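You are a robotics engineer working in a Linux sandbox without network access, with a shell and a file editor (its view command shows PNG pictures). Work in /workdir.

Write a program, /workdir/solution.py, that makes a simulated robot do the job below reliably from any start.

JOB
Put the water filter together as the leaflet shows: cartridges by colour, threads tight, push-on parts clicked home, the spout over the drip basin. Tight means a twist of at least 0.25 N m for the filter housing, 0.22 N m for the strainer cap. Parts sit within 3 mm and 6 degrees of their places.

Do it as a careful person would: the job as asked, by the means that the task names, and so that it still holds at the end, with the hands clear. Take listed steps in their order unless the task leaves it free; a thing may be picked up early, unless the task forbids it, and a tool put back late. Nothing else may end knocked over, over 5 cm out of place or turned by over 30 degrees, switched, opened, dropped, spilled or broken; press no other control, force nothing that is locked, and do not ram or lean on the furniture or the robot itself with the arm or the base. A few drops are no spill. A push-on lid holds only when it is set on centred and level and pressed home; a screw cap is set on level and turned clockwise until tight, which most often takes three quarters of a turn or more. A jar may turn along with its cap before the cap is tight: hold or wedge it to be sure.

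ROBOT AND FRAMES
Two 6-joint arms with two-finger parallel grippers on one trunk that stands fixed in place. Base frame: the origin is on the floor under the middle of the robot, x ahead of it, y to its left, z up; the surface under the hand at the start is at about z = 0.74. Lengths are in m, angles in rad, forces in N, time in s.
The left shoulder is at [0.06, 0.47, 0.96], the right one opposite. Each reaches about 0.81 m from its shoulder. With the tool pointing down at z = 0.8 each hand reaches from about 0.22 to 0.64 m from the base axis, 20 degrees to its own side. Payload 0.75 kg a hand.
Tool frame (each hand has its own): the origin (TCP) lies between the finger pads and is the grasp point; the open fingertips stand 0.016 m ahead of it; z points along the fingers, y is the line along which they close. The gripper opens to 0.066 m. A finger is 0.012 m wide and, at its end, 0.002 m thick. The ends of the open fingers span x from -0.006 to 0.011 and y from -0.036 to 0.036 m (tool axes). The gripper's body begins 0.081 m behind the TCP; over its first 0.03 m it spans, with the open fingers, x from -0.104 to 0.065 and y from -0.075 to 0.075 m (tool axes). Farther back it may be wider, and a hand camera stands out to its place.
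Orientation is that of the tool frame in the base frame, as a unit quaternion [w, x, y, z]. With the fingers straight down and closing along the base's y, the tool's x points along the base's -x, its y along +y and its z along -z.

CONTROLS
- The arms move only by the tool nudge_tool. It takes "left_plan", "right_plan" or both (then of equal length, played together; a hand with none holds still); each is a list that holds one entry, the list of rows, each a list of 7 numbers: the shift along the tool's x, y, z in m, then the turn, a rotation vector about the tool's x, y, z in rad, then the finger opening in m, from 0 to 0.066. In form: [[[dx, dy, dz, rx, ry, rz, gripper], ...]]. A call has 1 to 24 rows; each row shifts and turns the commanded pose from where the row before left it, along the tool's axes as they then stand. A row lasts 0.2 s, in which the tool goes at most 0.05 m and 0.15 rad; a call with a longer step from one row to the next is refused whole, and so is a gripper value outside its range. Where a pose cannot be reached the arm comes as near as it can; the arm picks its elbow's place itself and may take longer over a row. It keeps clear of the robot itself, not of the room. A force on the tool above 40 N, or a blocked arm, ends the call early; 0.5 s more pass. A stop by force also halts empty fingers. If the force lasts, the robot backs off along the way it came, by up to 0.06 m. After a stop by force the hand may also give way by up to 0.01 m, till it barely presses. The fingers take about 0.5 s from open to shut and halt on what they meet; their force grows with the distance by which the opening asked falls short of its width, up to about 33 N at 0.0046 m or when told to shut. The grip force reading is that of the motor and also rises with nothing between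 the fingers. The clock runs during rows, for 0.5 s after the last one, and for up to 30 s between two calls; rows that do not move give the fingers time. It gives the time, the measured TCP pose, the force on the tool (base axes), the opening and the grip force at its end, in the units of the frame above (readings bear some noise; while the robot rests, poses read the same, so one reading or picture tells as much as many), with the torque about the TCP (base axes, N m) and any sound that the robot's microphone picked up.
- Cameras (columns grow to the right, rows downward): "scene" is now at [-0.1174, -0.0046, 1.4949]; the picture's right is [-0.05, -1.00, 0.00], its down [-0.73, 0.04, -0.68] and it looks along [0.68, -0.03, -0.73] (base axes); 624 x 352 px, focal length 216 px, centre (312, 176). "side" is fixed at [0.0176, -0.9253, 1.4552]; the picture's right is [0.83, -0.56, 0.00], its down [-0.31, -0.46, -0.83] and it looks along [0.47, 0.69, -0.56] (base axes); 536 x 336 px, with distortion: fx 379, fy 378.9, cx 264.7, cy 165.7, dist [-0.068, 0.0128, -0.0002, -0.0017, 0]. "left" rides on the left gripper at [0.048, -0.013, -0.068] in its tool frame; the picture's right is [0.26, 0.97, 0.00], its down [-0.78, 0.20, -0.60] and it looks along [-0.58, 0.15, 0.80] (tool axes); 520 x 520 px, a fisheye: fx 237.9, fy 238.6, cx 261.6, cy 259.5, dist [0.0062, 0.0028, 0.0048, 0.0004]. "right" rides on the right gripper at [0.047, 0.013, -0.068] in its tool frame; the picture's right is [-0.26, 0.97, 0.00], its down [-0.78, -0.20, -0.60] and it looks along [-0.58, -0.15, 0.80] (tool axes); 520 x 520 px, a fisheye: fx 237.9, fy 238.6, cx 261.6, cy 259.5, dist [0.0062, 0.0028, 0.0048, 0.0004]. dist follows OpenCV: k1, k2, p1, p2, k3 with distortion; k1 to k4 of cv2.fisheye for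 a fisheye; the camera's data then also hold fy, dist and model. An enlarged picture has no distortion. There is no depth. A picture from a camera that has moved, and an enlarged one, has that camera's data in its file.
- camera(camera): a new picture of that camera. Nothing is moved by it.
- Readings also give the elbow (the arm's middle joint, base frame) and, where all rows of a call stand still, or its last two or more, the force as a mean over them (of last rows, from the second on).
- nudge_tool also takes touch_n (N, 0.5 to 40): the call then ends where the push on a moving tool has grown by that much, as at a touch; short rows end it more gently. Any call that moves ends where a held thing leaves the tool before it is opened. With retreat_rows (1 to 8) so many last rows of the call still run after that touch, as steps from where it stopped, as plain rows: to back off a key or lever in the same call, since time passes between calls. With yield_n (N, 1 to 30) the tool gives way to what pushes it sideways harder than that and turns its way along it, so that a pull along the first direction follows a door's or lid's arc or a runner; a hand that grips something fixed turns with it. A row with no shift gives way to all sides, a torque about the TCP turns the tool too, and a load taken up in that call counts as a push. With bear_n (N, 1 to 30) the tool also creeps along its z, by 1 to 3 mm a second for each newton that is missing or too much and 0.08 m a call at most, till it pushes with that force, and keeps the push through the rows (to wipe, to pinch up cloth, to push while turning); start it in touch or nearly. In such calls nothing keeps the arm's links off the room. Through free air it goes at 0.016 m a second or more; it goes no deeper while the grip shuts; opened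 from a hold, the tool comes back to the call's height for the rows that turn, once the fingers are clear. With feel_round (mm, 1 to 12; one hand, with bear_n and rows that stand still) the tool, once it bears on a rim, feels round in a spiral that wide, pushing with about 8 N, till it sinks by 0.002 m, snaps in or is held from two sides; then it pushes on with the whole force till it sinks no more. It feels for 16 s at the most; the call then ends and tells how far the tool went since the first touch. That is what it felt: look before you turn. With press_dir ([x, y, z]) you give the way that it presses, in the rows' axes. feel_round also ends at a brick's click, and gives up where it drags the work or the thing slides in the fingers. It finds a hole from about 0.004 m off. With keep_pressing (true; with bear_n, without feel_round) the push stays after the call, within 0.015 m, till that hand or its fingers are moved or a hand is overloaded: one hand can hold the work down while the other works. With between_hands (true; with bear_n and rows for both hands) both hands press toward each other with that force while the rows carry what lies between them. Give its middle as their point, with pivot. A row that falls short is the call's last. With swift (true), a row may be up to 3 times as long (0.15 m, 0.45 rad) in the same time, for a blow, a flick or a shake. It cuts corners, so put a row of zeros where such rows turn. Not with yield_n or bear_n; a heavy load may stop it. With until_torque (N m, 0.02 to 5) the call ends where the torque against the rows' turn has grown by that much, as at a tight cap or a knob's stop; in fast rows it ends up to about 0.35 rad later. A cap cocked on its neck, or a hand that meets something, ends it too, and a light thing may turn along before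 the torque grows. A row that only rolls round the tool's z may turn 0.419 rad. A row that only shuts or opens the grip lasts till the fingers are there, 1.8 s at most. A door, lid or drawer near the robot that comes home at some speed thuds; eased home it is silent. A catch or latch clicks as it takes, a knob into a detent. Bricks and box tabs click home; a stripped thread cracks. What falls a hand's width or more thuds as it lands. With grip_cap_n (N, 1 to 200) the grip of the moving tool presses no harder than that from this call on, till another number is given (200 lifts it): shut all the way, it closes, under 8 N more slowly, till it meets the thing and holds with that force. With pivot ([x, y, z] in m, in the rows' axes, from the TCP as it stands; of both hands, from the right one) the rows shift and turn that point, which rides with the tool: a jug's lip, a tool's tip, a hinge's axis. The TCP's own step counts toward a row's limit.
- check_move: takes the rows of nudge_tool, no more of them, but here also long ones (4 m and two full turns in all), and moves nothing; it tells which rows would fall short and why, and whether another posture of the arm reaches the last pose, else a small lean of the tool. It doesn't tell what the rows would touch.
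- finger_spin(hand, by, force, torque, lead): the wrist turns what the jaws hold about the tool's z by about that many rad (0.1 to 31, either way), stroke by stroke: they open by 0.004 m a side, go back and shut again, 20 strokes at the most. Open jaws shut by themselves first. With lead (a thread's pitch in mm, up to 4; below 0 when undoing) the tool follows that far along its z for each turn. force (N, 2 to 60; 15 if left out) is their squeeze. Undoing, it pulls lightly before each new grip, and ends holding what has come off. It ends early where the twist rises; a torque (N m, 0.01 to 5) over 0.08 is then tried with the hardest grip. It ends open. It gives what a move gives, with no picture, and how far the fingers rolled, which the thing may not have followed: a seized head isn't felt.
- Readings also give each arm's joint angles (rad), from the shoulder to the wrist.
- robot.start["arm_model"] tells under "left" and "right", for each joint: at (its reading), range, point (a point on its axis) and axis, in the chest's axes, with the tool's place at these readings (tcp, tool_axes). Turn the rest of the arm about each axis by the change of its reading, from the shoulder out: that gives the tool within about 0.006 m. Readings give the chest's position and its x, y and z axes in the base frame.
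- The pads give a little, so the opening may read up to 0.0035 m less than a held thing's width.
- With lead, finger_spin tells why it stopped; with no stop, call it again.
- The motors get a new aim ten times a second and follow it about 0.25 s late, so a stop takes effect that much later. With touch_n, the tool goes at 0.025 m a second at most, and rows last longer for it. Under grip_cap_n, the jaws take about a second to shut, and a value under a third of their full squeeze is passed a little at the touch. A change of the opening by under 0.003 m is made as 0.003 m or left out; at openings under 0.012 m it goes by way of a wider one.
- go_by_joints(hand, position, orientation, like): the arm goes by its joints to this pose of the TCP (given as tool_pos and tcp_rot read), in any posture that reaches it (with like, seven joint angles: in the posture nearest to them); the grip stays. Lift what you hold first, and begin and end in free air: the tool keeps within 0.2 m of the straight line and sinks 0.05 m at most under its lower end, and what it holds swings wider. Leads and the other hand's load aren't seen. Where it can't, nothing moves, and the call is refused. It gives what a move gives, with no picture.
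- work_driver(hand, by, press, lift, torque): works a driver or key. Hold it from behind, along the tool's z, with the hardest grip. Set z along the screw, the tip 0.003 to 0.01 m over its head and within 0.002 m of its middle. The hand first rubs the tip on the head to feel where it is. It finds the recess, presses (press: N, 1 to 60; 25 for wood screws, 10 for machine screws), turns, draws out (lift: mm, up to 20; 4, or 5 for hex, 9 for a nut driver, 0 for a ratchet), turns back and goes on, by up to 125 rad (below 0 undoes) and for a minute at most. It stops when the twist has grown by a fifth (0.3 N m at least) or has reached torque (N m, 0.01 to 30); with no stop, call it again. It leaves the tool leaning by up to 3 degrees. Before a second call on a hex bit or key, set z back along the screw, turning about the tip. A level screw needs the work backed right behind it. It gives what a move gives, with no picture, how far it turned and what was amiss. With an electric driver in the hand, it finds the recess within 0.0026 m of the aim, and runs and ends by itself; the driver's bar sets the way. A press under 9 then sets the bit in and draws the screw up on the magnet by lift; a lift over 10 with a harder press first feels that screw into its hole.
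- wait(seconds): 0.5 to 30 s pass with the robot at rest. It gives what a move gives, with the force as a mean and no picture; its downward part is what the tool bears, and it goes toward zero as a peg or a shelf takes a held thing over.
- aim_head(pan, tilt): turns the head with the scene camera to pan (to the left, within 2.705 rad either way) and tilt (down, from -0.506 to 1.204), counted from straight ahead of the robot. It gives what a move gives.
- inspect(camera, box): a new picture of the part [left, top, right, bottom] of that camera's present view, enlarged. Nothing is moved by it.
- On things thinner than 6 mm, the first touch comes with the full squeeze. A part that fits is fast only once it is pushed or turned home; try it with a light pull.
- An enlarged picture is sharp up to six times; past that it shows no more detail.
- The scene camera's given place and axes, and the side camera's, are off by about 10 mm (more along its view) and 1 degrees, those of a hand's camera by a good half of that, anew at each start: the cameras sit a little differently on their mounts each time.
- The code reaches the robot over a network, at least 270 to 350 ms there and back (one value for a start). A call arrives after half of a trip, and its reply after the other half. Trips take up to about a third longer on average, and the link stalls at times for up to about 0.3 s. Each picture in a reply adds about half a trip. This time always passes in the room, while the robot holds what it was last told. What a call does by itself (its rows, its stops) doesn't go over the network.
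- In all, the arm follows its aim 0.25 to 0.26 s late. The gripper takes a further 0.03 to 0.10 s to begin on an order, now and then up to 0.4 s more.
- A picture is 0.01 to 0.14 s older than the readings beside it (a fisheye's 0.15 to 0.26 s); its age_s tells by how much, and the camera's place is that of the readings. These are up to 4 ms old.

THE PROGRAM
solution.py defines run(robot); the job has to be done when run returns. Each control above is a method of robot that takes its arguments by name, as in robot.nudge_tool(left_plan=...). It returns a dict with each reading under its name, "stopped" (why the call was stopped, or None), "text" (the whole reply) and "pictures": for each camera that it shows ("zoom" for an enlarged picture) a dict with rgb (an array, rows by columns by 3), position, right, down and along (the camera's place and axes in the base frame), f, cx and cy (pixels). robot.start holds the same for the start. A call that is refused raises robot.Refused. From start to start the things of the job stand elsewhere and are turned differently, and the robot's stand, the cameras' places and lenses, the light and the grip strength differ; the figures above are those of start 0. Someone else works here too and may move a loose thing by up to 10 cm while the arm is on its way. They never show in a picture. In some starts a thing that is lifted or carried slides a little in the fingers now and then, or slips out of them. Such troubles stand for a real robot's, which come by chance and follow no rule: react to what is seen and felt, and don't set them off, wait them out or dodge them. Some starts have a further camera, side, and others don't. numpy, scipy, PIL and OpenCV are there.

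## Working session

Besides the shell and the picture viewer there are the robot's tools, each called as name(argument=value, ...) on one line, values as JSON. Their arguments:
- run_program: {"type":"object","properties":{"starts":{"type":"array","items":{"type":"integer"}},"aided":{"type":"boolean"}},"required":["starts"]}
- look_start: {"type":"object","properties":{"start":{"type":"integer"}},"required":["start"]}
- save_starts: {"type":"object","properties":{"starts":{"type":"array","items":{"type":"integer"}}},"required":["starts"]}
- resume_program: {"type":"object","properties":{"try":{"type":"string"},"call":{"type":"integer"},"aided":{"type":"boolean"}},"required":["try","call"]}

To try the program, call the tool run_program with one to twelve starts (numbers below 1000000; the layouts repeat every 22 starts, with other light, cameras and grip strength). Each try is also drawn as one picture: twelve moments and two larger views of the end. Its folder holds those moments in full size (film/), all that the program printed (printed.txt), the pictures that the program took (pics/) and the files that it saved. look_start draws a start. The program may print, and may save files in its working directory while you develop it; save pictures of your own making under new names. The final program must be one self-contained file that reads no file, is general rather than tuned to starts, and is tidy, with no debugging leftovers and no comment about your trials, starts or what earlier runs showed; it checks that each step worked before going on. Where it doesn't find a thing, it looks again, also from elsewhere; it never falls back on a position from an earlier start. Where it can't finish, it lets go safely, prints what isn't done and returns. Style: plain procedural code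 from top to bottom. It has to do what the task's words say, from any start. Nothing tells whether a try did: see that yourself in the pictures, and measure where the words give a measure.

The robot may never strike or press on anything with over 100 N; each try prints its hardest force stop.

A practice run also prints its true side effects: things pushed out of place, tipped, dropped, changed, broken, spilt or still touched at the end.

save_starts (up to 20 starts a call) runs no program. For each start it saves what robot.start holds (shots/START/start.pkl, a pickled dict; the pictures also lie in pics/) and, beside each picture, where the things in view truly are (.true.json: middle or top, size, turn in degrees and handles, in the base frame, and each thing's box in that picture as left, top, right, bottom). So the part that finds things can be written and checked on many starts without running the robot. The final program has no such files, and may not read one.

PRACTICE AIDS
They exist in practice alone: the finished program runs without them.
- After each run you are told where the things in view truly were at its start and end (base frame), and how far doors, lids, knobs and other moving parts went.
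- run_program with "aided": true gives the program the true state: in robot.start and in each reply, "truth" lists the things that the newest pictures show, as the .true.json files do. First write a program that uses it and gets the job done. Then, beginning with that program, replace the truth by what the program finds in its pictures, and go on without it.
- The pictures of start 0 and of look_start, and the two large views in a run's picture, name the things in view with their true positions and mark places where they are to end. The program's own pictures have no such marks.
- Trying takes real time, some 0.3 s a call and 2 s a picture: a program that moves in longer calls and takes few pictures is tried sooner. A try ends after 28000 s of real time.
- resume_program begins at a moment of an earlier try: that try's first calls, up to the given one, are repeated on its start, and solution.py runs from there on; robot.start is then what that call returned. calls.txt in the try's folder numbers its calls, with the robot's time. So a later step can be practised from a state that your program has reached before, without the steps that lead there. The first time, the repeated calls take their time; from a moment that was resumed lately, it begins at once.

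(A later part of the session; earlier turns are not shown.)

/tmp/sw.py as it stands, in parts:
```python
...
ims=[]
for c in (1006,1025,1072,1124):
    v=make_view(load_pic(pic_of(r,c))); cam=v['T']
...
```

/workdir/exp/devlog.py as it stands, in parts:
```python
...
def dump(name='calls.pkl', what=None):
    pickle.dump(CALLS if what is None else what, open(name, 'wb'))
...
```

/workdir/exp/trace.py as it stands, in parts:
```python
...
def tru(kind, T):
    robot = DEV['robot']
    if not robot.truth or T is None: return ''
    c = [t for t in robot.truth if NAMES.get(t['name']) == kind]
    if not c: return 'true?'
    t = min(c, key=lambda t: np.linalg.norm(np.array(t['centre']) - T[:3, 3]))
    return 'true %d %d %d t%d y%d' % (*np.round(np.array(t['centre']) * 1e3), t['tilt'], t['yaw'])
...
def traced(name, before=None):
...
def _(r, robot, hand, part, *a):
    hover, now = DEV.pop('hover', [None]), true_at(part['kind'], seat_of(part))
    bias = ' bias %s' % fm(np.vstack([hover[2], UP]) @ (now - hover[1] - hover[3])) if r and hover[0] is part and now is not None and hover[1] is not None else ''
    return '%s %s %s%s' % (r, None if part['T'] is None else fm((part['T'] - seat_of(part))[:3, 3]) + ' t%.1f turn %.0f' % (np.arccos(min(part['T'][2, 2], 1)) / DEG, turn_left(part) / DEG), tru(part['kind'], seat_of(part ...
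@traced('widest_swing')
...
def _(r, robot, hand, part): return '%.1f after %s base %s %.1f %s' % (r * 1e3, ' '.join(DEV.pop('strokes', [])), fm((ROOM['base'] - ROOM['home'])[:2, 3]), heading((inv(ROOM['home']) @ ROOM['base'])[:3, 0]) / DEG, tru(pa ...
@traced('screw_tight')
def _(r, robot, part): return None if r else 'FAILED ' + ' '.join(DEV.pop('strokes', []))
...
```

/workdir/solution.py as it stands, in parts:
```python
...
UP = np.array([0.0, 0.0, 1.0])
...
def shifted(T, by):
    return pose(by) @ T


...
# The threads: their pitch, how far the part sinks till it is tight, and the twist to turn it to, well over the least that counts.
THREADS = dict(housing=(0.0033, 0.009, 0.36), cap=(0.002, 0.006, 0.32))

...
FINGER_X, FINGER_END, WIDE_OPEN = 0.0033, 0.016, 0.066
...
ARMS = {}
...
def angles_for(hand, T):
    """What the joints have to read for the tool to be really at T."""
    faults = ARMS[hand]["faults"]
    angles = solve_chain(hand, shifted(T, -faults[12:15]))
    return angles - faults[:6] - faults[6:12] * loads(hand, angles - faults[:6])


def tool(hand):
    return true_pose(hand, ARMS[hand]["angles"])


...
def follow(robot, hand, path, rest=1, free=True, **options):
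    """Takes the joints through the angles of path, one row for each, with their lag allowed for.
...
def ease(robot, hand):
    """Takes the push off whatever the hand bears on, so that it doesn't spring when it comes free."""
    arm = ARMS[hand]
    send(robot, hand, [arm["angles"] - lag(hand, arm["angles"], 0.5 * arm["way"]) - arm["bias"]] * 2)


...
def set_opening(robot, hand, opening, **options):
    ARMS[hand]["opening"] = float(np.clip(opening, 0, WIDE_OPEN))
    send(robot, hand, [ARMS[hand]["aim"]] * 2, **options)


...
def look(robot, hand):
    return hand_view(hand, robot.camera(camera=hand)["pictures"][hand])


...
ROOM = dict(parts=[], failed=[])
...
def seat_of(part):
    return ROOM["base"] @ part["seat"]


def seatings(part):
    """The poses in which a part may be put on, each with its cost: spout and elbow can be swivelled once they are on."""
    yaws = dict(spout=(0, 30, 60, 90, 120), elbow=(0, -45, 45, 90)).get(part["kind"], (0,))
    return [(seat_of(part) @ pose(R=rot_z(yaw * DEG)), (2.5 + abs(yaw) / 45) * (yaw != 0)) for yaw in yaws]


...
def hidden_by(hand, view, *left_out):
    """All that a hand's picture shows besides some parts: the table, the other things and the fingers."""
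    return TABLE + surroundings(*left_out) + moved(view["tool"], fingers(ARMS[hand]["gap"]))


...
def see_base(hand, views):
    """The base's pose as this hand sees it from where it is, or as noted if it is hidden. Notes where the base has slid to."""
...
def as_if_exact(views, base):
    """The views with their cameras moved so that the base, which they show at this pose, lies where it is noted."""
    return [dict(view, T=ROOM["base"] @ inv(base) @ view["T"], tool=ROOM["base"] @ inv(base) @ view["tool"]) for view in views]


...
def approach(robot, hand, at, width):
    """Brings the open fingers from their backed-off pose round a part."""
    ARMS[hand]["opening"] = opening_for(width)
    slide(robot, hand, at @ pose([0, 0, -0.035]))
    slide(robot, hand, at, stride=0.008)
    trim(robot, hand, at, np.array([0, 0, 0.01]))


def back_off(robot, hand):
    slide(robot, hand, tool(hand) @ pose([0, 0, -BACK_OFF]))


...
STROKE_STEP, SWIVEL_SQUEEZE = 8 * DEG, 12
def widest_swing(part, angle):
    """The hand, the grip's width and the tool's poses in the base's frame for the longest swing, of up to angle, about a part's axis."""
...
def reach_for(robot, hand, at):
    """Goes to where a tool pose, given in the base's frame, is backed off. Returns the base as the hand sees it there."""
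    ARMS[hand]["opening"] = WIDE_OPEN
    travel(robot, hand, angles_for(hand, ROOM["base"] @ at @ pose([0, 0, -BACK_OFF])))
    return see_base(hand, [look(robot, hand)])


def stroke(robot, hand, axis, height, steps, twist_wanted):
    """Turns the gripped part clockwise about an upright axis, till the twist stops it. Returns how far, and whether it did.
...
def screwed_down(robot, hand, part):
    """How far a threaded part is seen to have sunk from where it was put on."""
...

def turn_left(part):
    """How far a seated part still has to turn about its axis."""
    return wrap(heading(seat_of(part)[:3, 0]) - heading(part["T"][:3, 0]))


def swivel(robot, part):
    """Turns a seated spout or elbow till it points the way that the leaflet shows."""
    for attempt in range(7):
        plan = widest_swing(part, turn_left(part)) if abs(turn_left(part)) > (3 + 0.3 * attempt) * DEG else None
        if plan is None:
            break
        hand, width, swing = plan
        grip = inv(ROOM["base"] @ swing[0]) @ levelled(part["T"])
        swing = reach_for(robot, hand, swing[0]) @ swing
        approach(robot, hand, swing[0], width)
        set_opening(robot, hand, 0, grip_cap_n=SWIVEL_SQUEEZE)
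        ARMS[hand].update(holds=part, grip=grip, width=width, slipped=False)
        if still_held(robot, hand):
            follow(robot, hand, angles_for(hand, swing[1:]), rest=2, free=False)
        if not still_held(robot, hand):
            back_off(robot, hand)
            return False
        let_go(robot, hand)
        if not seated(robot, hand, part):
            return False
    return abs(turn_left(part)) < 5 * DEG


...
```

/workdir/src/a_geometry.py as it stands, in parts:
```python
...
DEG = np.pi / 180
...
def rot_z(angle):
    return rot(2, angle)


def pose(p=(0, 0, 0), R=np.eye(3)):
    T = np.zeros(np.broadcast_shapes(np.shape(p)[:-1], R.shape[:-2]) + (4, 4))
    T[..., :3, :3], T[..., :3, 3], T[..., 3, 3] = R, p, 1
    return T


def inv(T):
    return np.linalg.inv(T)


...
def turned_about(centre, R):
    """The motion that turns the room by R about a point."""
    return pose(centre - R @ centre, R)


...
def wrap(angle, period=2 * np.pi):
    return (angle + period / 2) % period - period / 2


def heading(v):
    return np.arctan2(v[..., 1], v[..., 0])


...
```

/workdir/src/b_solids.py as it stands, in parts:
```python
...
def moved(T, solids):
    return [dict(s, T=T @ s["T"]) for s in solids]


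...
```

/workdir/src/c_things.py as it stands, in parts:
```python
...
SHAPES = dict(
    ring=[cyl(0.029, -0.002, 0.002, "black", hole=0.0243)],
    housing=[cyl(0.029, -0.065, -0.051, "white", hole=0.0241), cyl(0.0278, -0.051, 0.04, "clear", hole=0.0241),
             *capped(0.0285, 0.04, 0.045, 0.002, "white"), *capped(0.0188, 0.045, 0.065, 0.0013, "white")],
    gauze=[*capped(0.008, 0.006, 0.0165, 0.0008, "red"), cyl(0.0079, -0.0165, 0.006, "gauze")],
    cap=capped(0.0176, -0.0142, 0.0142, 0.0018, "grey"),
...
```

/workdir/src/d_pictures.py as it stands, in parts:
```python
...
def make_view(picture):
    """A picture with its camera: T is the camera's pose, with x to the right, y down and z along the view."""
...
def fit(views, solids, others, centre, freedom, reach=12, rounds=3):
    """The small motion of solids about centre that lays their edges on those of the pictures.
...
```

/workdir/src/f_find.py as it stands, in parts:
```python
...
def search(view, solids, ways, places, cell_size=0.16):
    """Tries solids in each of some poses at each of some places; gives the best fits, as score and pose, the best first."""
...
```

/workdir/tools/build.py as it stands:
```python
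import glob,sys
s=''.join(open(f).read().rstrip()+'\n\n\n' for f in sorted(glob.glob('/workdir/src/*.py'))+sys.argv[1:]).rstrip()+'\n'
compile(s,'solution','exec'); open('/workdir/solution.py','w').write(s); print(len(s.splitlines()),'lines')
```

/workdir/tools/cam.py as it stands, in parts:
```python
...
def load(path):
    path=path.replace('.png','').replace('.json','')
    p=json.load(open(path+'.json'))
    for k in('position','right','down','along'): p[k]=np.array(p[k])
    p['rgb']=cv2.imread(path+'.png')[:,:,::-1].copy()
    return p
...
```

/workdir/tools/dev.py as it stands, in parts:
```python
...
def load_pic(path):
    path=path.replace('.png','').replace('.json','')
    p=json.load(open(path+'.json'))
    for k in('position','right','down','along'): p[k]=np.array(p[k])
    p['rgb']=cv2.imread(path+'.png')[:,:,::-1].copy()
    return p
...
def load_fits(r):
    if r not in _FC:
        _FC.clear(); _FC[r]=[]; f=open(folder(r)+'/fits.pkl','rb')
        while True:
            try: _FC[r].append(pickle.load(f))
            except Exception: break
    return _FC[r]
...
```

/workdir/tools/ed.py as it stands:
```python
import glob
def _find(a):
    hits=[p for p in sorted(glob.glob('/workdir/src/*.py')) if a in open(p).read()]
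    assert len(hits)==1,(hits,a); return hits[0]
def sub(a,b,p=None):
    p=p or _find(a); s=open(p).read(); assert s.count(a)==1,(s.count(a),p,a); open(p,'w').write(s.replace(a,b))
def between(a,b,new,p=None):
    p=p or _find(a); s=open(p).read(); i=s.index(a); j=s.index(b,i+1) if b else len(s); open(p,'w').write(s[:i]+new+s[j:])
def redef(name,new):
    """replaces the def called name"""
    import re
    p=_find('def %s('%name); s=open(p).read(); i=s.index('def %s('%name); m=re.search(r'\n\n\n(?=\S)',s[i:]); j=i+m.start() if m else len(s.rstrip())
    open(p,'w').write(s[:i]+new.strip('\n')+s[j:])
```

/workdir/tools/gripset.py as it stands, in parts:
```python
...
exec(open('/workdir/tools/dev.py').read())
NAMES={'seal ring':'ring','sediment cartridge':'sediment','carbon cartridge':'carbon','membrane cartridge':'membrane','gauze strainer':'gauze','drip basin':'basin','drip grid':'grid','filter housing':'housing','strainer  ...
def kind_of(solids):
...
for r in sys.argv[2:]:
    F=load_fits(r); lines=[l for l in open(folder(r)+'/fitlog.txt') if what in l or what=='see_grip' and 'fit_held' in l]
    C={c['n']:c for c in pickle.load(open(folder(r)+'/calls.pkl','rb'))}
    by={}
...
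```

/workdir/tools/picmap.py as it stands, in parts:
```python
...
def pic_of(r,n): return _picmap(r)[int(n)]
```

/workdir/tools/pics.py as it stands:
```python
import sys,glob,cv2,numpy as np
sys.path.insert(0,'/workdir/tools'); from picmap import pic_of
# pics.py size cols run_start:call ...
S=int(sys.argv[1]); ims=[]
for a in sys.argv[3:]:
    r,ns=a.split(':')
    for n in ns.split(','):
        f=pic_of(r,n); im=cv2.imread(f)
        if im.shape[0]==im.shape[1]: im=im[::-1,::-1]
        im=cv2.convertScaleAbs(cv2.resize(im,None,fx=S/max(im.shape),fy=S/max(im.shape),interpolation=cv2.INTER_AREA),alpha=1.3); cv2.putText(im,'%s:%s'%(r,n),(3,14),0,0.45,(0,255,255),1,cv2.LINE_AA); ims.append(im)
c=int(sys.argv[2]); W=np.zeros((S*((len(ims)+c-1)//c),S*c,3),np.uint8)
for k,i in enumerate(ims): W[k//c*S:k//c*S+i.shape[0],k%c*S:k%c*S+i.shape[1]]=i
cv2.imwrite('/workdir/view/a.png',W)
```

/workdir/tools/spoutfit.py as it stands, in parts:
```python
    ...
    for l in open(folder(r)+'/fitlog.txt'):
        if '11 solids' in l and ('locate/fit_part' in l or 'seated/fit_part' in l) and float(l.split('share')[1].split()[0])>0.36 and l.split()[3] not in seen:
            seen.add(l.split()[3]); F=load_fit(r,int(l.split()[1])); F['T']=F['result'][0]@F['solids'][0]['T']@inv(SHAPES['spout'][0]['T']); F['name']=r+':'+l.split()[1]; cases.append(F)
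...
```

```bash
cd /workdir; python3 tools/pics.py 390 4 032_182:652,655,664,674,679,685,692,693 && echo ok; cat tools/seattest.py
```

```text
ok
exec(open('/workdir/tools/dev.py').read())
import collections
S=pickle.load(open('/workdir/view/seated.pkl','rb'))
def views_of(s): return [dict(make_view(load_pic(pic_of(s['run'],v['tag'].split('_')[0]))),**v) for v in s['views']]
good=collections.defaultdict(list)
for i,s in enumerate(S):
    t=s['truth']; kind=s['kind']; views=views_of(s); T=s['T']
    ok=t is not None and t['tilt']<6 and np.hypot(*(np.array(t['centre'])-T[:3,3])[:2])<0.016 and (kind=='spout' or abs(t['centre'][2]-T[2,3])<0.0035)
    lean=0.03 if kind not in('ring','housing','cap','basin','grid') else 0.003
    home,share=fit_part(views,kind,T,s['others'],[0.0007,0.0007,0.001,lean,lean,0.1],12)
    loose,other=fit_part(views,kind,T,s['others'],[0.004,0.004,0.004,0.12,0.12,0.1],32)
    m=colour_match(classify(balanced(views[0])),moved(home,SHAPES[kind]),s['others'])
    if ok: good[kind].append((share,other,*m))
    else: print(i,s['run'],s['n'],kind,t and (np.round((np.array(t['centre'])-T[:3,3])*1e3),t['tilt']),'old %.2f share %.2f other %.2f colour %.2f %.2f'%(s['fits'][0][0],share,other,*m))
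for k,v in good.items(): v=np.array(v); print(k,len(v),'min',v.min(0).round(2),'median',np.median(v,0).round(2))
```

View /workdir/view/a.png

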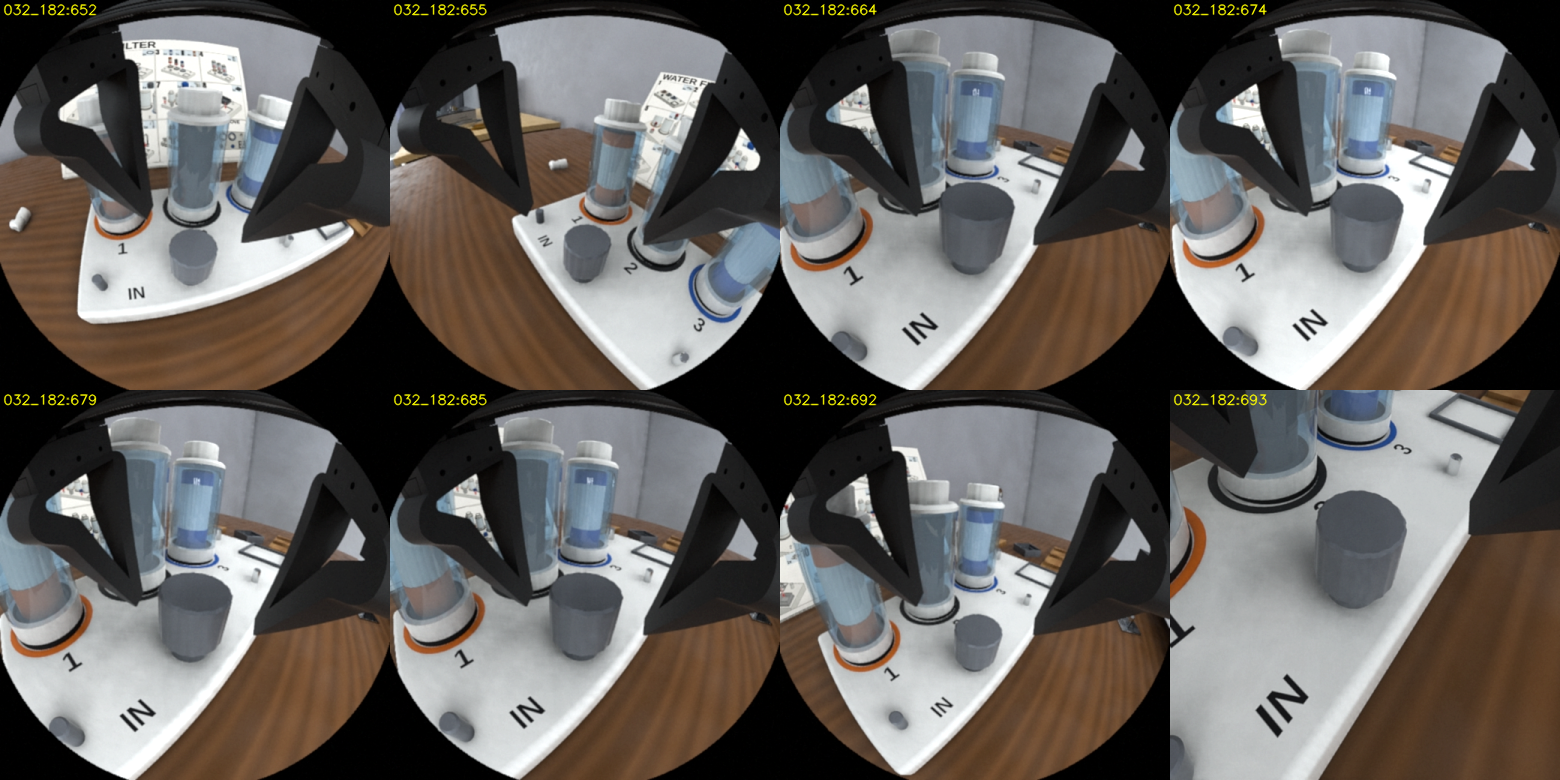

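```bash
cd /workdir; python3 - <<'EOF'
import glob,re
import numpy as np
rows=[]
for f in sorted(glob.glob('runs/02[789]*/log.txt')+glob.glob('runs/031*/log.txt')):
    for l in open(f):
        m=re.search(r'screwed_down (\S+) after (.*) base .* true \d+ -?\d+ (\d+)',l)
        if m:
            st=[(int(re.match(r'-?\d+',x).group()),'!' in x,int(x.split(':')[1])) for x in m.group(2).split()]
            rows.append((f[5:17],float(m.group(1)),int(m.group(3)),st))
for z in (843,797):
    R=[r for r in rows if r[2]==z]
    print(z,len(R),sorted(sum(s[0] for s in r[3]) for r in R)); print(sorted(r[1] for r in R)[:12]); print(sorted(r[3][-1][0] for r in R)[-8:])
EOF
cat > /tmp/col.py <<'EOF'
exec(open('/workdir/tools/dev.py').read())
import re
out=[]
for d in sorted(glob.glob('runs/02[78]*')+glob.glob('runs/031*')):
    r=d[5:].replace('_start','_'); C={c['n']:c for c in pickle.load(open(d+'/calls.pkl','rb'))}
    ks=[int(l.split()[1]) for l in open(d+'/fitlog.txt') if 'seated/fit_part' in l]
    F=load_fits(r); seen=set()
    for k in ks:
        f=F[k]
        if f['n'] in seen: continue
        seen.add(f['n'])
        kind=[x for x in ('spout','elbow') if len(SHAPES[x])==len(f['solids']) and np.allclose(SHAPES[x][0]['half'],f['solids'][0]['half'])]
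        if not kind: continue
        kind=kind[0]; T=f['solids'][0]['T']@inv(SHAPES[kind][0]['T'])
        t=[t for n in (f['n'],f['n']-1) for t in C[n]['reply'].get('truth') or [] if t['name']==dict(spout='swan-neck spout',elbow='inlet elbow')[kind]]
        out.append(dict(run=r,n=f['n'],kind=kind,T=T,views=f['views'],others=f['others'],truth=t[0] if t else None,result=f['result'][0]@T))
pickle.dump(out,open('view/turned.pkl','wb'))
for s in out:
    t=s['truth']
    if t and s['kind']=='spout': print(s['run'],s['n'],s['kind'],'prior',round(heading(s['T'][:3,0])/DEG),'fit',round(heading(s['result'][:3,0])/DEG),'true',round(wrap((t['yaw']-90)*DEG)/DEG),'tilt',t['tilt'])
print([ (round(heading(s['result'][:3,0])/DEG),round(wrap((s['truth']['yaw']+180)*DEG)/DEG)) for s in out if s['truth'] and s['kind']=='elbow'])
EOF
python3 /tmp/col.py
```

```text
843 69 [2, 21, 25, 29, 37, 44, 49, 52, 60, 61, 62, 66, 74, 76, 79, 82, 91, 105, 1070, 1072, 1073, 1074, 1074, 1078, 1078, 1078, 1080, 1080, 1080, 1081, 1081, 1081, 1082, 1082, 1083, 1083, 1083, 1083, 1084, 1084, 1084, 1084, 1085, 1085, 1085, 1087, 1087, 1088, 1089, 1089, 1090, 1090, 1091, 1091, 1091, 1093, 1095, 1095, 1096, 1097, 1097, 1103, 1108, 1109, 1109, 1112, 1126, 1128, 1128]
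[7.5, 7.7, 7.8, 7.9, 8.0, 8.0, 8.2, 8.2, 8.2, 8.2, 8.2, 8.3]
[14, 14, 17, 25, 32, 38, 40, 44]
797 23 [25, 32, 41, 56, 61, 74, 1078, 1086, 1087, 1087, 1090, 1090, 1091, 1092, 1093, 1099, 1099, 1100, 1101, 1112, 1117, 1122, 1126]
[5.7, 5.9, 5.9, 5.9, 6.0, 6.0, 6.0, 6.0, 6.1, 6.1, 6.1, 6.1]
[6, 7, 7, 10, 14, 15, 19, 21]
027_137 876 spout prior -90 fit -91 true -86 tilt 4
027_137 891 spout prior -180 fit 180 true -180 tilt 4
027_140 927 spout prior -89 fit -89 true -87 tilt 4
027_140 942 spout prior -179 fit -180 true 179 tilt 4
027_141 929 spout prior -91 fit -83 true -87 tilt 4
027_141 944 spout prior 179 fit -180 true 179 tilt 4
027_144 831 spout prior -120 fit -123 true -119 tilt 4
027_144 843 spout prior -179 fit -179 true -179 tilt 4
027_145 1051 spout prior -94 fit -88 true -92 tilt 4
027_145 1063 spout prior 177 fit 176 true 177 tilt 4
027_147 902 spout prior -90 fit -87 true -90 tilt 4
027_147 915 spout prior 180 fit -179 true -180 tilt 4
028_146 989 spout prior -91 fit -92 true -90 tilt 4
028_146 1002 spout prior -179 fit -177 true -177 tilt 4
028_150 1021 spout prior -93 fit -88 true -86 tilt 4
028_150 1036 spout prior 178 fit 177 true 177 tilt 4
028_151 925 spout prior -91 fit -92 true -89 tilt 4
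028_151 940 spout prior 179 fit -180 true -180 tilt 4
028_152 941 spout prior -89 fit -84 true -89 tilt 4
028_152 956 spout prior -179 fit -177 true -177 tilt 4
028_153 889 spout prior -89 fit -85 true -89 tilt 4
028_153 904 spout prior -178 fit -177 true -178 tilt 4
031_154 1069 spout prior -61 fit -64 true -61 tilt 4
031_154 1081 spout prior 179 fit 180 true 179 tilt 5
031_156 935 spout prior -91 fit -89 true -87 tilt 4
031_156 947 spout prior 179 fit 179 true 179 tilt 4
031_157 837 spout prior -60 fit -59 true -60 tilt 4
031_157 840 spout prior -62 fit -64 true -60 tilt 4
031_157 854 spout prior -179 fit -177 true -178 tilt 4
031_158 944 spout prior -121 fit -115 true -116 tilt 4
031_158 956 spout prior -180 fit -177 true -180 tilt 4
031_161 919 spout prior -91 fit -90 true -83 tilt 4
031_161 934 spout prior -180 fit 180 true -180 tilt 4
031_164 935 spout prior -91 fit -91 true -90 tilt 4
031_164 950 spout prior 180 fit -180 true -180 tilt 4
031_165 931 spout prior -90 fit -90 true -87 tilt 4
031_165 945 spout prior -179 fit -178 true -180 tilt 4
031_170 927 spout prior -91 fit -92 true -88 tilt 4
031_170 942 spout prior -180 fit -180 true 179 tilt 4
031_171 885 spout prior -59 fit -53 true -60 tilt 4
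031_171 897 spout prior -180 fit -175 true -178 tilt 4
031_171 908 spout prior -179 fit -180 true -180 tilt 4
031_174 817 spout prior -120 fit -117 true -116 tilt 4
031_174 828 spout prior 180 fit 180 true -179 tilt 4
[(94, 109), (101, 103), (94, 96), (91, 93), (91, 89), (88, 89), (89, 91), (91, 92), (84, 86), (97, 98), (90, 92), (91, 90), (89, 89), (88, 89), (88, 88), (90, 90), (91, 91), (90, 90), (94, 97), (96, 98), (94, 95), (93, 95), (90, 90), (94, 95), (95, 97), (92, 94), (89, 89), (89, 89), (89, 89), (93, 93), (91, 90), (89, 90), (91, 93)]
```

```bash
cd /workdir; cat > /tmp/ty.py <<'EOF'
exec(open('/workdir/tools/dev.py').read())
import time
S=pickle.load(open('view/turned.pkl','rb'))
def search_turn(views,T,others):
    out=[]
    for a in np.arange(0,360,12)*DEG:
        G=T@pose(R=rot_z(a))
        m,share,count,_=fit(views,moved(G,SHAPES['spout']),others,T[:3,3],np.diag([0.0007,0.0007,0.001,0.04,0.04,0.1]),24)
        out.append((share,count,heading((m@G)[:3,0])/DEG))
    return np.array(out)
R=[]
for s in S:
    if s['kind']!='spout' or not s['truth']: continue
    v=s['views'][0]; views=[dict(make_view(load_pic(pic_of(s['run'],v['tag'].split('_')[0]))),**v)]
    t0=time.time(); o=search_turn(views,s['T'],s['others']); true=wrap((s['truth']['yaw']-90)*DEG)/DEG
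    R.append((s['run'],s['n'],true,v['tool'][2,3],o))
pickle.dump(R,open('/tmp/ty.pkl','wb')); print(time.time()-t0)
EOF
timeout 570 python3 /tmp/ty.py; cat > /tmp/ty2.py <<'EOF'
import pickle,numpy as np
R=pickle.load(open('/tmp/ty.pkl','rb'))
w=lambda a:(a+180)%360-180
for r,n,true,z,o in R:
    line='%s %d z%d true %d'%(r,n,z*1e3,true)
    near=abs(w(o[:,2]-true))<10
    for f in (lambda s,c:(s-0.2)*c**.75, lambda s,c:(s-0.3)*c**.5):
        sup=f(o[:,0],o[:,1]); a=np.where(near,sup,-9).argmax(); b=np.where(~near,sup,-9).argmax()
        line+=' | %.2f/%d err %d vs %.2f/%d @%d ratio %.2f'%(o[a,0],o[a,1],w(o[a,2]-true),o[b,0],o[b,1],w(o[b,2]-true),sup[b]/sup[a])
    if z>0.93 or '-a' in __import__('sys').argv: print(line)
EOF
python3 /tmp/ty2.py
```

```text
1.4930832386016846
027_137 891 z979 true -180 | 0.51/87 err 0 vs 0.35/105 @-158 ratio 0.54 | 0.51/87 err 0 vs 0.35/105 @-158 ratio 0.24
027_140 942 z984 true 178 | 0.58/80 err 2 vs 0.34/107 @139 ratio 0.47 | 0.58/80 err 2 vs 0.36/86 @108 ratio 0.21
027_141 944 z983 true 178 | 0.56/130 err 0 vs 0.41/125 @-111 ratio 0.57 | 0.56/130 err 0 vs 0.43/110 @-166 ratio 0.45
027_144 843 z984 true -179 | 0.61/80 err 0 vs 0.40/75 @-109 ratio 0.46 | 0.61/80 err 0 vs 0.40/75 @-109 ratio 0.30
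027_145 1063 z981 true 176 | 0.61/80 err 0 vs 0.34/115 @13 ratio 0.45 | 0.61/80 err 0 vs 0.34/115 @13 ratio 0.15
027_147 915 z986 true -180 | 0.63/81 err 0 vs 0.36/89 @-102 ratio 0.41 | 0.63/81 err 0 vs 0.36/89 @-102 ratio 0.20
028_146 1002 z978 true -177 | 0.64/84 err -1 vs 0.37/152 @-37 ratio 0.61 | 0.64/84 err -1 vs 0.42/108 @-158 ratio 0.41
028_150 1036 z984 true 176 | 0.63/76 err 0 vs 0.34/110 @12 ratio 0.44 | 0.63/76 err 0 vs 0.38/73 @-95 ratio 0.25
028_151 940 z981 true -180 | 0.57/91 err 0 vs 0.36/138 @-37 ratio 0.60 | 0.57/91 err 0 vs 0.41/84 @-100 ratio 0.38
028_152 956 z975 true -177 | 0.51/118 err 1 vs 0.38/140 @-38 ratio 0.67 | 0.51/118 err 1 vs 0.44/89 @-95 ratio 0.57
028_153 904 z983 true -178 | 0.53/81 err 0 vs 0.36/73 @-10 ratio 0.45 | 0.53/81 err 0 vs 0.36/73 @-10 ratio 0.25
031_154 1081 z980 true 178 | 0.56/120 err 0 vs 0.43/100 @-122 ratio 0.55 | 0.56/120 err 0 vs 0.44/92 @162 ratio 0.47
031_156 947 z985 true 178 | 0.54/74 err -1 vs 0.36/96 @178 ratio 0.58 | 0.54/74 err -1 vs 0.39/73 @-10 ratio 0.39
031_157 840 z1008 true -59 | 0.48/121 err -2 vs 0.39/116 @156 ratio 0.66 | 0.48/121 err -2 vs 0.40/109 @38 ratio 0.53
031_157 854 z979 true -178 | 0.59/133 err 0 vs 0.47/96 @-81 ratio 0.54 | 0.59/133 err 0 vs 0.47/96 @-81 ratio 0.49
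031_158 956 z982 true -180 | 0.58/80 err 0 vs 0.35/101 @-168 ratio 0.48 | 0.58/80 err 0 vs 0.35/101 @-168 ratio 0.21
031_161 934 z978 true -180 | 0.60/85 err 0 vs 0.38/91 @-98 ratio 0.47 | 0.60/85 err 0 vs 0.38/91 @-98 ratio 0.27
031_164 950 z984 true -180 | 0.50/78 err 0 vs 0.37/75 @-95 ratio 0.56 | 0.50/78 err 0 vs 0.37/75 @-95 ratio 0.35
031_165 945 z987 true -180 | 0.65/76 err 1 vs 0.32/109 @10 ratio 0.34 | 0.65/76 err 1 vs 0.32/109 @10 ratio 0.05
031_170 942 z985 true 178 | 0.50/71 err 0 vs 0.39/92 @179 ratio 0.76 | 0.50/71 err 0 vs 0.39/92 @179 ratio 0.50
031_171 897 z973 true -178 | 0.50/159 err 0 vs 0.39/108 @-120 ratio 0.47 | 0.50/159 err 0 vs 0.39/108 @-120 ratio 0.37
031_171 908 z986 true -180 | 0.51/85 err 1 vs 0.33/74 @-117 ratio 0.39 | 0.51/85 err 1 vs 0.33/74 @-117 ratio 0.15
031_174 828 z983 true -179 | 0.59/86 err 0 vs 0.39/78 @-141 ratio 0.44 | 0.59/86 err 0 vs 0.40/70 @-84 ratio 0.31
```

```bash
cd /workdir; cat > /tmp/e.py <<'EOF'
exec(open('/workdir/tools/ed.py').read())
sub('housing=(0.0033, 0.009, 0.36)','housing=(0.003, 0.009, 0.36)')
sub('dict(spout=(0, 30, 60, 90, 120)','dict(spout=(30, 60, 90, 120)')
redef('screw_tight','''
def turn_on(robot, part, plan, sunk, twist_wanted):
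    """Turns a part that has sunk this far stroke by stroke, till one ends against the twist and the next does so at once.

    Returns how far the strokes should have screwed it down, whether any of them was stopped, and whether it ended firm.
    """
    pitch, depth, _ = THREADS[part["kind"]]
    hand, width, swing = plan
    arm, steps, wound, stops, firm = ARMS[hand], len(swing) - 1, 0.0, [False], False
    base = reach_for(robot, hand, swing[0])
    approach(robot, hand, shifted(base @ swing[0], -min(sunk, 0.7 * depth) * UP), WIDE_OPEN)
    for _ in range(int((1.2 * depth - sunk) / pitch * 2 * np.pi / STROKE_STEP / steps) + 3):
        height = tool(hand)[2, 3]
        set_opening(robot, hand, 0, grip_cap_n=200)
        if abs(arm["gap"] - width) > 0.008:
            break
        angle, stopped = stroke(robot, hand, (base @ part["seat"])[:3, 3], height, steps, twist_wanted)
        firm, wound = stopped and stops[-1] and angle < 30 * DEG, wound + angle / (2 * np.pi) * pitch
        stops.append(stopped)
        part["T"], arm["opening"] = shifted(seat_of(part), -min(sunk + wound, depth) * UP), WIDE_OPEN
        ease(robot, hand)
        if firm:
            break
        base = see_base(hand, [look(robot, hand)])
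        reached = int(np.clip(angle / STROKE_STEP, 0, steps))
        follow(robot, hand, angles_for(hand, shifted(base @ swing[reached::-1], -min(sunk + wound, 0.7 * depth) * UP)))
    set_opening(robot, hand, WIDE_OPEN)
    ROOM["failed"].append(tool(hand))
    back_off(robot, hand)
    return wound, any(stops), firm


def screw_tight(robot, part):
    """Screws a seated part down till it is firm and seen to be right down. Where it isn't yet, it goes on, from another side if it can.

    A part that is right down and still turns freely has missed its thread; it then counts as not put on.
    """
    _, depth, twist_wanted = THREADS[part["kind"]]
    sunk, wound, ever_stopped, ROOM["failed"] = 0.0, 0.0, False, []
    for enough in (0.95, 0.9, 0.85, 0.8, 0.75):
        plan = widest_swing(part, -144 * DEG)
        if plan is None:
            break
        more, stopped, firm = turn_on(robot, part, plan, sunk, twist_wanted * (0.85 if wound > depth else 1))
        sunk, wound, ever_stopped = screwed_down(robot, plan[0], part), wound + more, ever_stopped or stopped
        if firm and sunk > 0.6 * depth and max(sunk, wound) > enough * depth:
            return True
        if sunk > 0.6 * depth and wound > 1.7 * depth and not ever_stopped:
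            part["on"] = False
            break
    return False
''')
redef('turn_left','''
def turn_left(part):
    """How far a seated part still has to turn about its axis; for the spout, the way round that keeps it off the housings."""
    clockwise = 90 * DEG * (part["kind"] == "spout")
    return wrap(heading(seat_of(part)[:3, 0]) - heading(part["T"][:3, 0]) + clockwise) - clockwise


def see_turn(robot, hand, part):
    """Looks from above which way the seated spout points. All ways are tried, since it can spin in a grip on its riser."""
    views = [look(robot, hand)]
    views = as_if_exact(views, see_base(hand, views))
    others, freedom = hidden_by(hand, views[0], part), np.diag([0.0007, 0.0007, 0.001, 0.04, 0.04, 0.1])
    fits = [(fit(views, moved(T, SHAPES["spout"]), others, T[:3, 3], freedom, 24), T)
            for T in seat_of(part) @ pose(R=rot_z(np.arange(0, 360, 6) * DEG))]
    (motion, share, _, _), T = max(fits, key=lambda result: (result[0][1] - 0.3) * result[0][2] ** 0.5)
    if share > 0.42:
        part["T"] = motion @ T
''')
sub('''    for attempt in range(7):
        plan = widest_swing(part, turn_left(part)) if abs(turn_left(part)) > (3 + 0.3 * attempt) * DEG else None
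''','''    for attempt in range(10):
        angle = turn_left(part)
        plan = widest_swing(part, angle) if abs(angle) > (3 + 0.2 * attempt) * DEG else None
''')
sub('''        swing = reach_for(robot, hand, swing[0]) @ swing
''','''        swing = reach_for(robot, hand, swing[0]) @ swing
        if part["kind"] == "spout":
            see_turn(robot, hand, part)
        if abs(turn_left(part) - angle) > 5 * DEG:
            continue
''')
open('/workdir/exp/trace.py','a').write('''
@traced('see_turn', lambda robot, hand, part: turn_left(part))
def _(r, robot, hand, part): return '%.0f -> %.0f %s' % (DEV['b'] / DEG, turn_left(part) / DEG, tru('spout', seat_of(part)))
''')
EOF
python3 /tmp/e.py; python3 tools/build.py; awk 'length>140' solution.py; python3 tools/pics.py 390 4 $(echo 032_194:$(grep camera runs/032_start194/calls.txt | awk '$1<1003 {print $1}' | tail -12 | paste -sd,)); awk '$1>=950 && $1<=1004 {printf "%s:%.1f%s ", $1,$2-p,substr($4,1,1)} {p=$2}' runs/032_start194/calls.txt
```

```text
2402 lines
950:3.3n 951:0.3c 952:0.6i 953:2.0n 954:1.9n 955:1.7n 956:1.2n 957:1.5n 958:2.0n 959:0.4c 960:0.5i 961:6.3n 962:0.4c 963:0.9i 964:1.9n 965:2.1n 966:1.2n 967:1.5n 968:2.3n 969:6.1n 970:2.2n 971:0.4c 972:0.5i 973:3.1n 974:2.1n 975:2.3n 976:1.2n 977:1.9n 978:2.0n 979:0.4c 980:0.5i 981:7.4n 982:1.2n 983:0.3c 984:1.8n 985:2.0n 986:1.9n 987:1.8n 988:1.9n 989:3.0n 990:1.3n 991:1.0g 992:2.1n 993:6.1n 994:1.3n 995:1.0g 996:0.4i 997:0.5i 998:0.5i 999:0.5i 1000:0.6i 1001:0.5i 1002:11.8n 1003:0.4c 1004:0.5i 
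```

View /workdir/view/a.png

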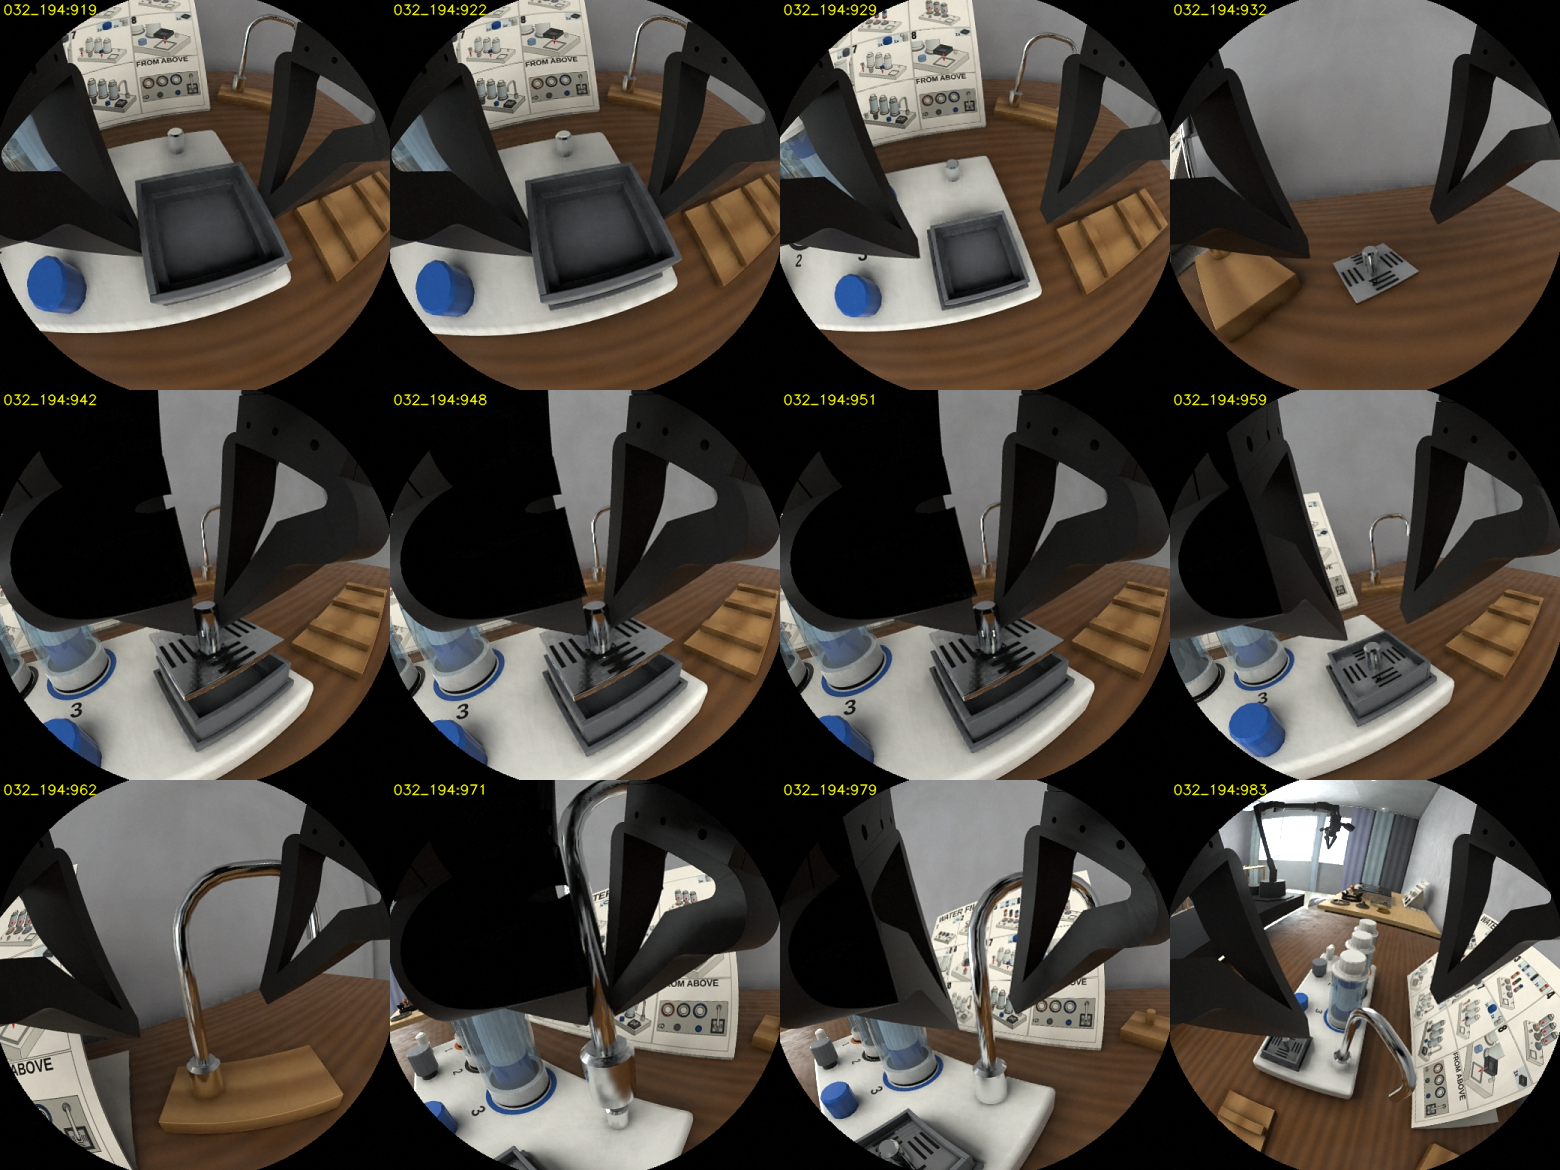

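```bash
cd /workdir; sed -i 's/for c in (1006,1025,1072,1124)/for c in (983,1006)/' /tmp/sw.py; python3 /tmp/sw.py; cat > /tmp/e.py <<'EOF'
exec(open('/workdir/tools/ed.py').read())
sub('''        if abs(turn_left(part) - angle) > 5 * DEG:
            continue
        approach(robot, hand, swing[0], width)
''','''        off = angle - turn_left(part)
        if abs(off) > 7 * DEG:
            continue
        approach(robot, hand, turned_about(seat_of(part)[:3, 3], rot_z(off)) @ swing[0], width)
''')
EOF
python3 /tmp/e.py; grep -h -A12 "widest_swing right w10" runs/031_start15[46]/log.txt | cut -c1-170 | head -30
```

```text
0.5832251478895322
983 base 0.63 spout 0.59 yaw -54 axis [ 1.7 -3. ] lean 21 y up -15 tcp [ 596. -197.  933.]
[[-31, 1, 30], [-21, -5, 16], [-5, -10, 10], [22, -17, 6], [33, -18, 7], [43, -18, 14]]
1006 base 0.62 spout 0.56 yaw -38 axis [ 2.4 -0.9] lean 21 y up -15 tcp [ 602. -191.  932.]
[[-32, 0, 28], [-23, -9, 15], [-8, -17, 9], [18, -27, 7], [29, -30, 9], [38, -31, 16]]
[1069 2217s] widest_swing right w10 n15 21/49..21/-74
[1081 2242s] seated True (0.3 -0.6 -0.4) t2.9 turn -1 true 534 -195 854 t5 y-91
[1081 2242s] pressing_pose right 37/63
   [1089] nudge_tool  heard=snap 
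[1090 2266s] push 20 F (3 1 17) moved (1.7 -0.9 -3.3)
[1092 2270s] press_home True true 540 -197 855 t0 y-91
[1092 2270s] mount_part spout True =====
[1100 2277s] survey 9s 
[1100 2277s] undone_steps [] (0.5 0.4 -1.6) (0.2 0.5 -0.1)
end [1100] 2277s cpu 290
--
[935 1980s] widest_swing right w10 n12 7/72..7/-26
[947 2004s] seated True (-0.6 -0.3 -0.7) t0.8 turn -0 true 534 -248 854 t4 y-91
[947 2004s] pressing_pose right 37/67
   [954] nudge_tool  heard=snap 
[955 2030s] push 20 F (5 0 18) moved (1.1 -0.4 -3.7)
[957 2034s] press_home True true 539 -249 855 t0 y-90
[957 2034s] mount_part spout True =====
[965 2041s] survey 4s 
[965 2041s] undone_steps [] (0.6 0.1 -1.7) (1.0 0.1 -0.9)
end [965] 2041s cpu 277
```

```bash
cd /workdir; cat > /tmp/te.py <<'EOF'
exec(open('/workdir/tools/dev.py').read())
import time
S=pickle.load(open('view/turned.pkl','rb'))
R=[]
for s in S:
    if s['kind']!='elbow' or not s['truth']: continue
    views=[dict(make_view(load_pic(pic_of(s['run'],v['tag'].split('_')[0]))),**v) for v in s['views']]
    out=[]
    for a in np.arange(3,360,6)*DEG:
        G=s['T']@pose(R=rot_z(a))
        m,share,count,_=fit(views,moved(G,SHAPES['elbow']),s['others'],G[:3,3],np.diag([0.0007,0.0007,0.001,0.04,0.04,0.1]),24)
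        out.append((share,count,heading((m@G)[:3,0])/DEG))
    R.append((s['run'],s['n'],wrap((s['truth']['yaw']+180)*DEG)/DEG,1,np.array(out)))
pickle.dump(R,open('/tmp/ty.pkl','wb'))
EOF
timeout 570 python3 /tmp/te.py; python3 /tmp/ty2.py | cut -d'|' -f1,3
```

```text
027_137 758 z1000 true 108 | 0.69/195 err 0 vs 0.50/205 @130 ratio 0.53
027_137 770 z1000 true 103 | 0.54/182 err -1 vs 0.32/202 @145 ratio 0.08
027_137 781 z1000 true 96 | 0.52/184 err -2 vs 0.29/191 @-20 ratio -0.02
027_137 792 z1000 true 93 | 0.54/185 err -2 vs 0.31/201 @147 ratio 0.05
027_140 798 z1000 true 89 | 0.67/198 err 1 vs 0.49/203 @127 ratio 0.52
027_141 836 z1000 true 89 | 0.59/208 err 0 vs 0.42/219 @153 ratio 0.43
027_144 738 z1000 true 90 | 0.58/187 err -1 vs 0.41/195 @145 ratio 0.40
027_145 960 z1000 true 91 | 0.71/195 err 0 vs 0.53/198 @157 ratio 0.56
027_145 972 z1000 true 85 | 0.61/180 err -1 vs 0.35/190 @-23 ratio 0.17
027_147 793 z1000 true 98 | 0.75/208 err 0 vs 0.58/197 @138 ratio 0.61
027_147 805 z1000 true 91 | 0.57/187 err -2 vs 0.34/203 @156 ratio 0.14
028_132 952 z1000 true 90 | 0.70/237 err 0 vs 0.75/162 @-172 ratio 0.92
028_134 940 z1000 true 89 | 0.71/203 err 0 vs 0.51/211 @154 ratio 0.53
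028_146 903 z1000 true 89 | 0.60/209 err -1 vs 0.41/219 @150 ratio 0.37
028_150 878 z1000 true 88 | 0.71/205 err 0 vs 0.53/201 @156 ratio 0.55
028_151 855 z1000 true 90 | 0.63/253 err 0 vs 0.67/164 @167 ratio 0.89
028_152 780 z1000 true 90 | 0.62/198 err 0 vs 0.45/198 @150 ratio 0.49
028_153 790 z1000 true 90 | 0.66/212 err 0 vs 0.49/201 @-176 ratio 0.51
031_154 952 z1000 true 96 | 0.64/233 err -3 vs 0.64/173 @-172 ratio 0.87
031_154 964 z1000 true 98 | 0.47/183 err -1 vs 0.28/201 @150 ratio -0.16
031_154 977 z1000 true 94 | 0.47/186 err -1 vs 0.27/201 @151 ratio -0.18
031_154 988 z1000 true 94 | 0.48/192 err -2 vs 0.27/207 @152 ratio -0.14
031_156 842 z1000 true 90 | 0.70/281 err 0 vs 0.82/160 @-170 ratio 0.97
031_157 743 z1000 true 94 | 0.77/194 err 0 vs 0.62/172 @-175 ratio 0.64
031_157 754 z1000 true 96 | 0.59/172 err -1 vs 0.36/187 @157 ratio 0.21
031_157 766 z1000 true 94 | 0.59/175 err -1 vs 0.36/188 @160 ratio 0.21
031_158 871 z1000 true 89 | 0.52/195 err -1 vs 0.38/201 @152 ratio 0.36
031_161 820 z1000 true 89 | 0.63/217 err 0 vs 0.55/190 @150 ratio 0.71
031_164 829 z1000 true 89 | 0.66/215 err 0 vs 0.47/208 @160 ratio 0.46
031_165 841 z1000 true 93 | 0.77/208 err 0 vs 0.64/181 @-176 ratio 0.66
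031_170 850 z1000 true 90 | 0.75/218 err 0 vs 0.68/183 @150 ratio 0.77
031_171 803 z1000 true 90 | 0.64/196 err 0 vs 0.46/201 @154 ratio 0.48
031_174 720 z1000 true 93 | 0.68/192 err -1 vs 0.49/202 @147 ratio 0.53
```

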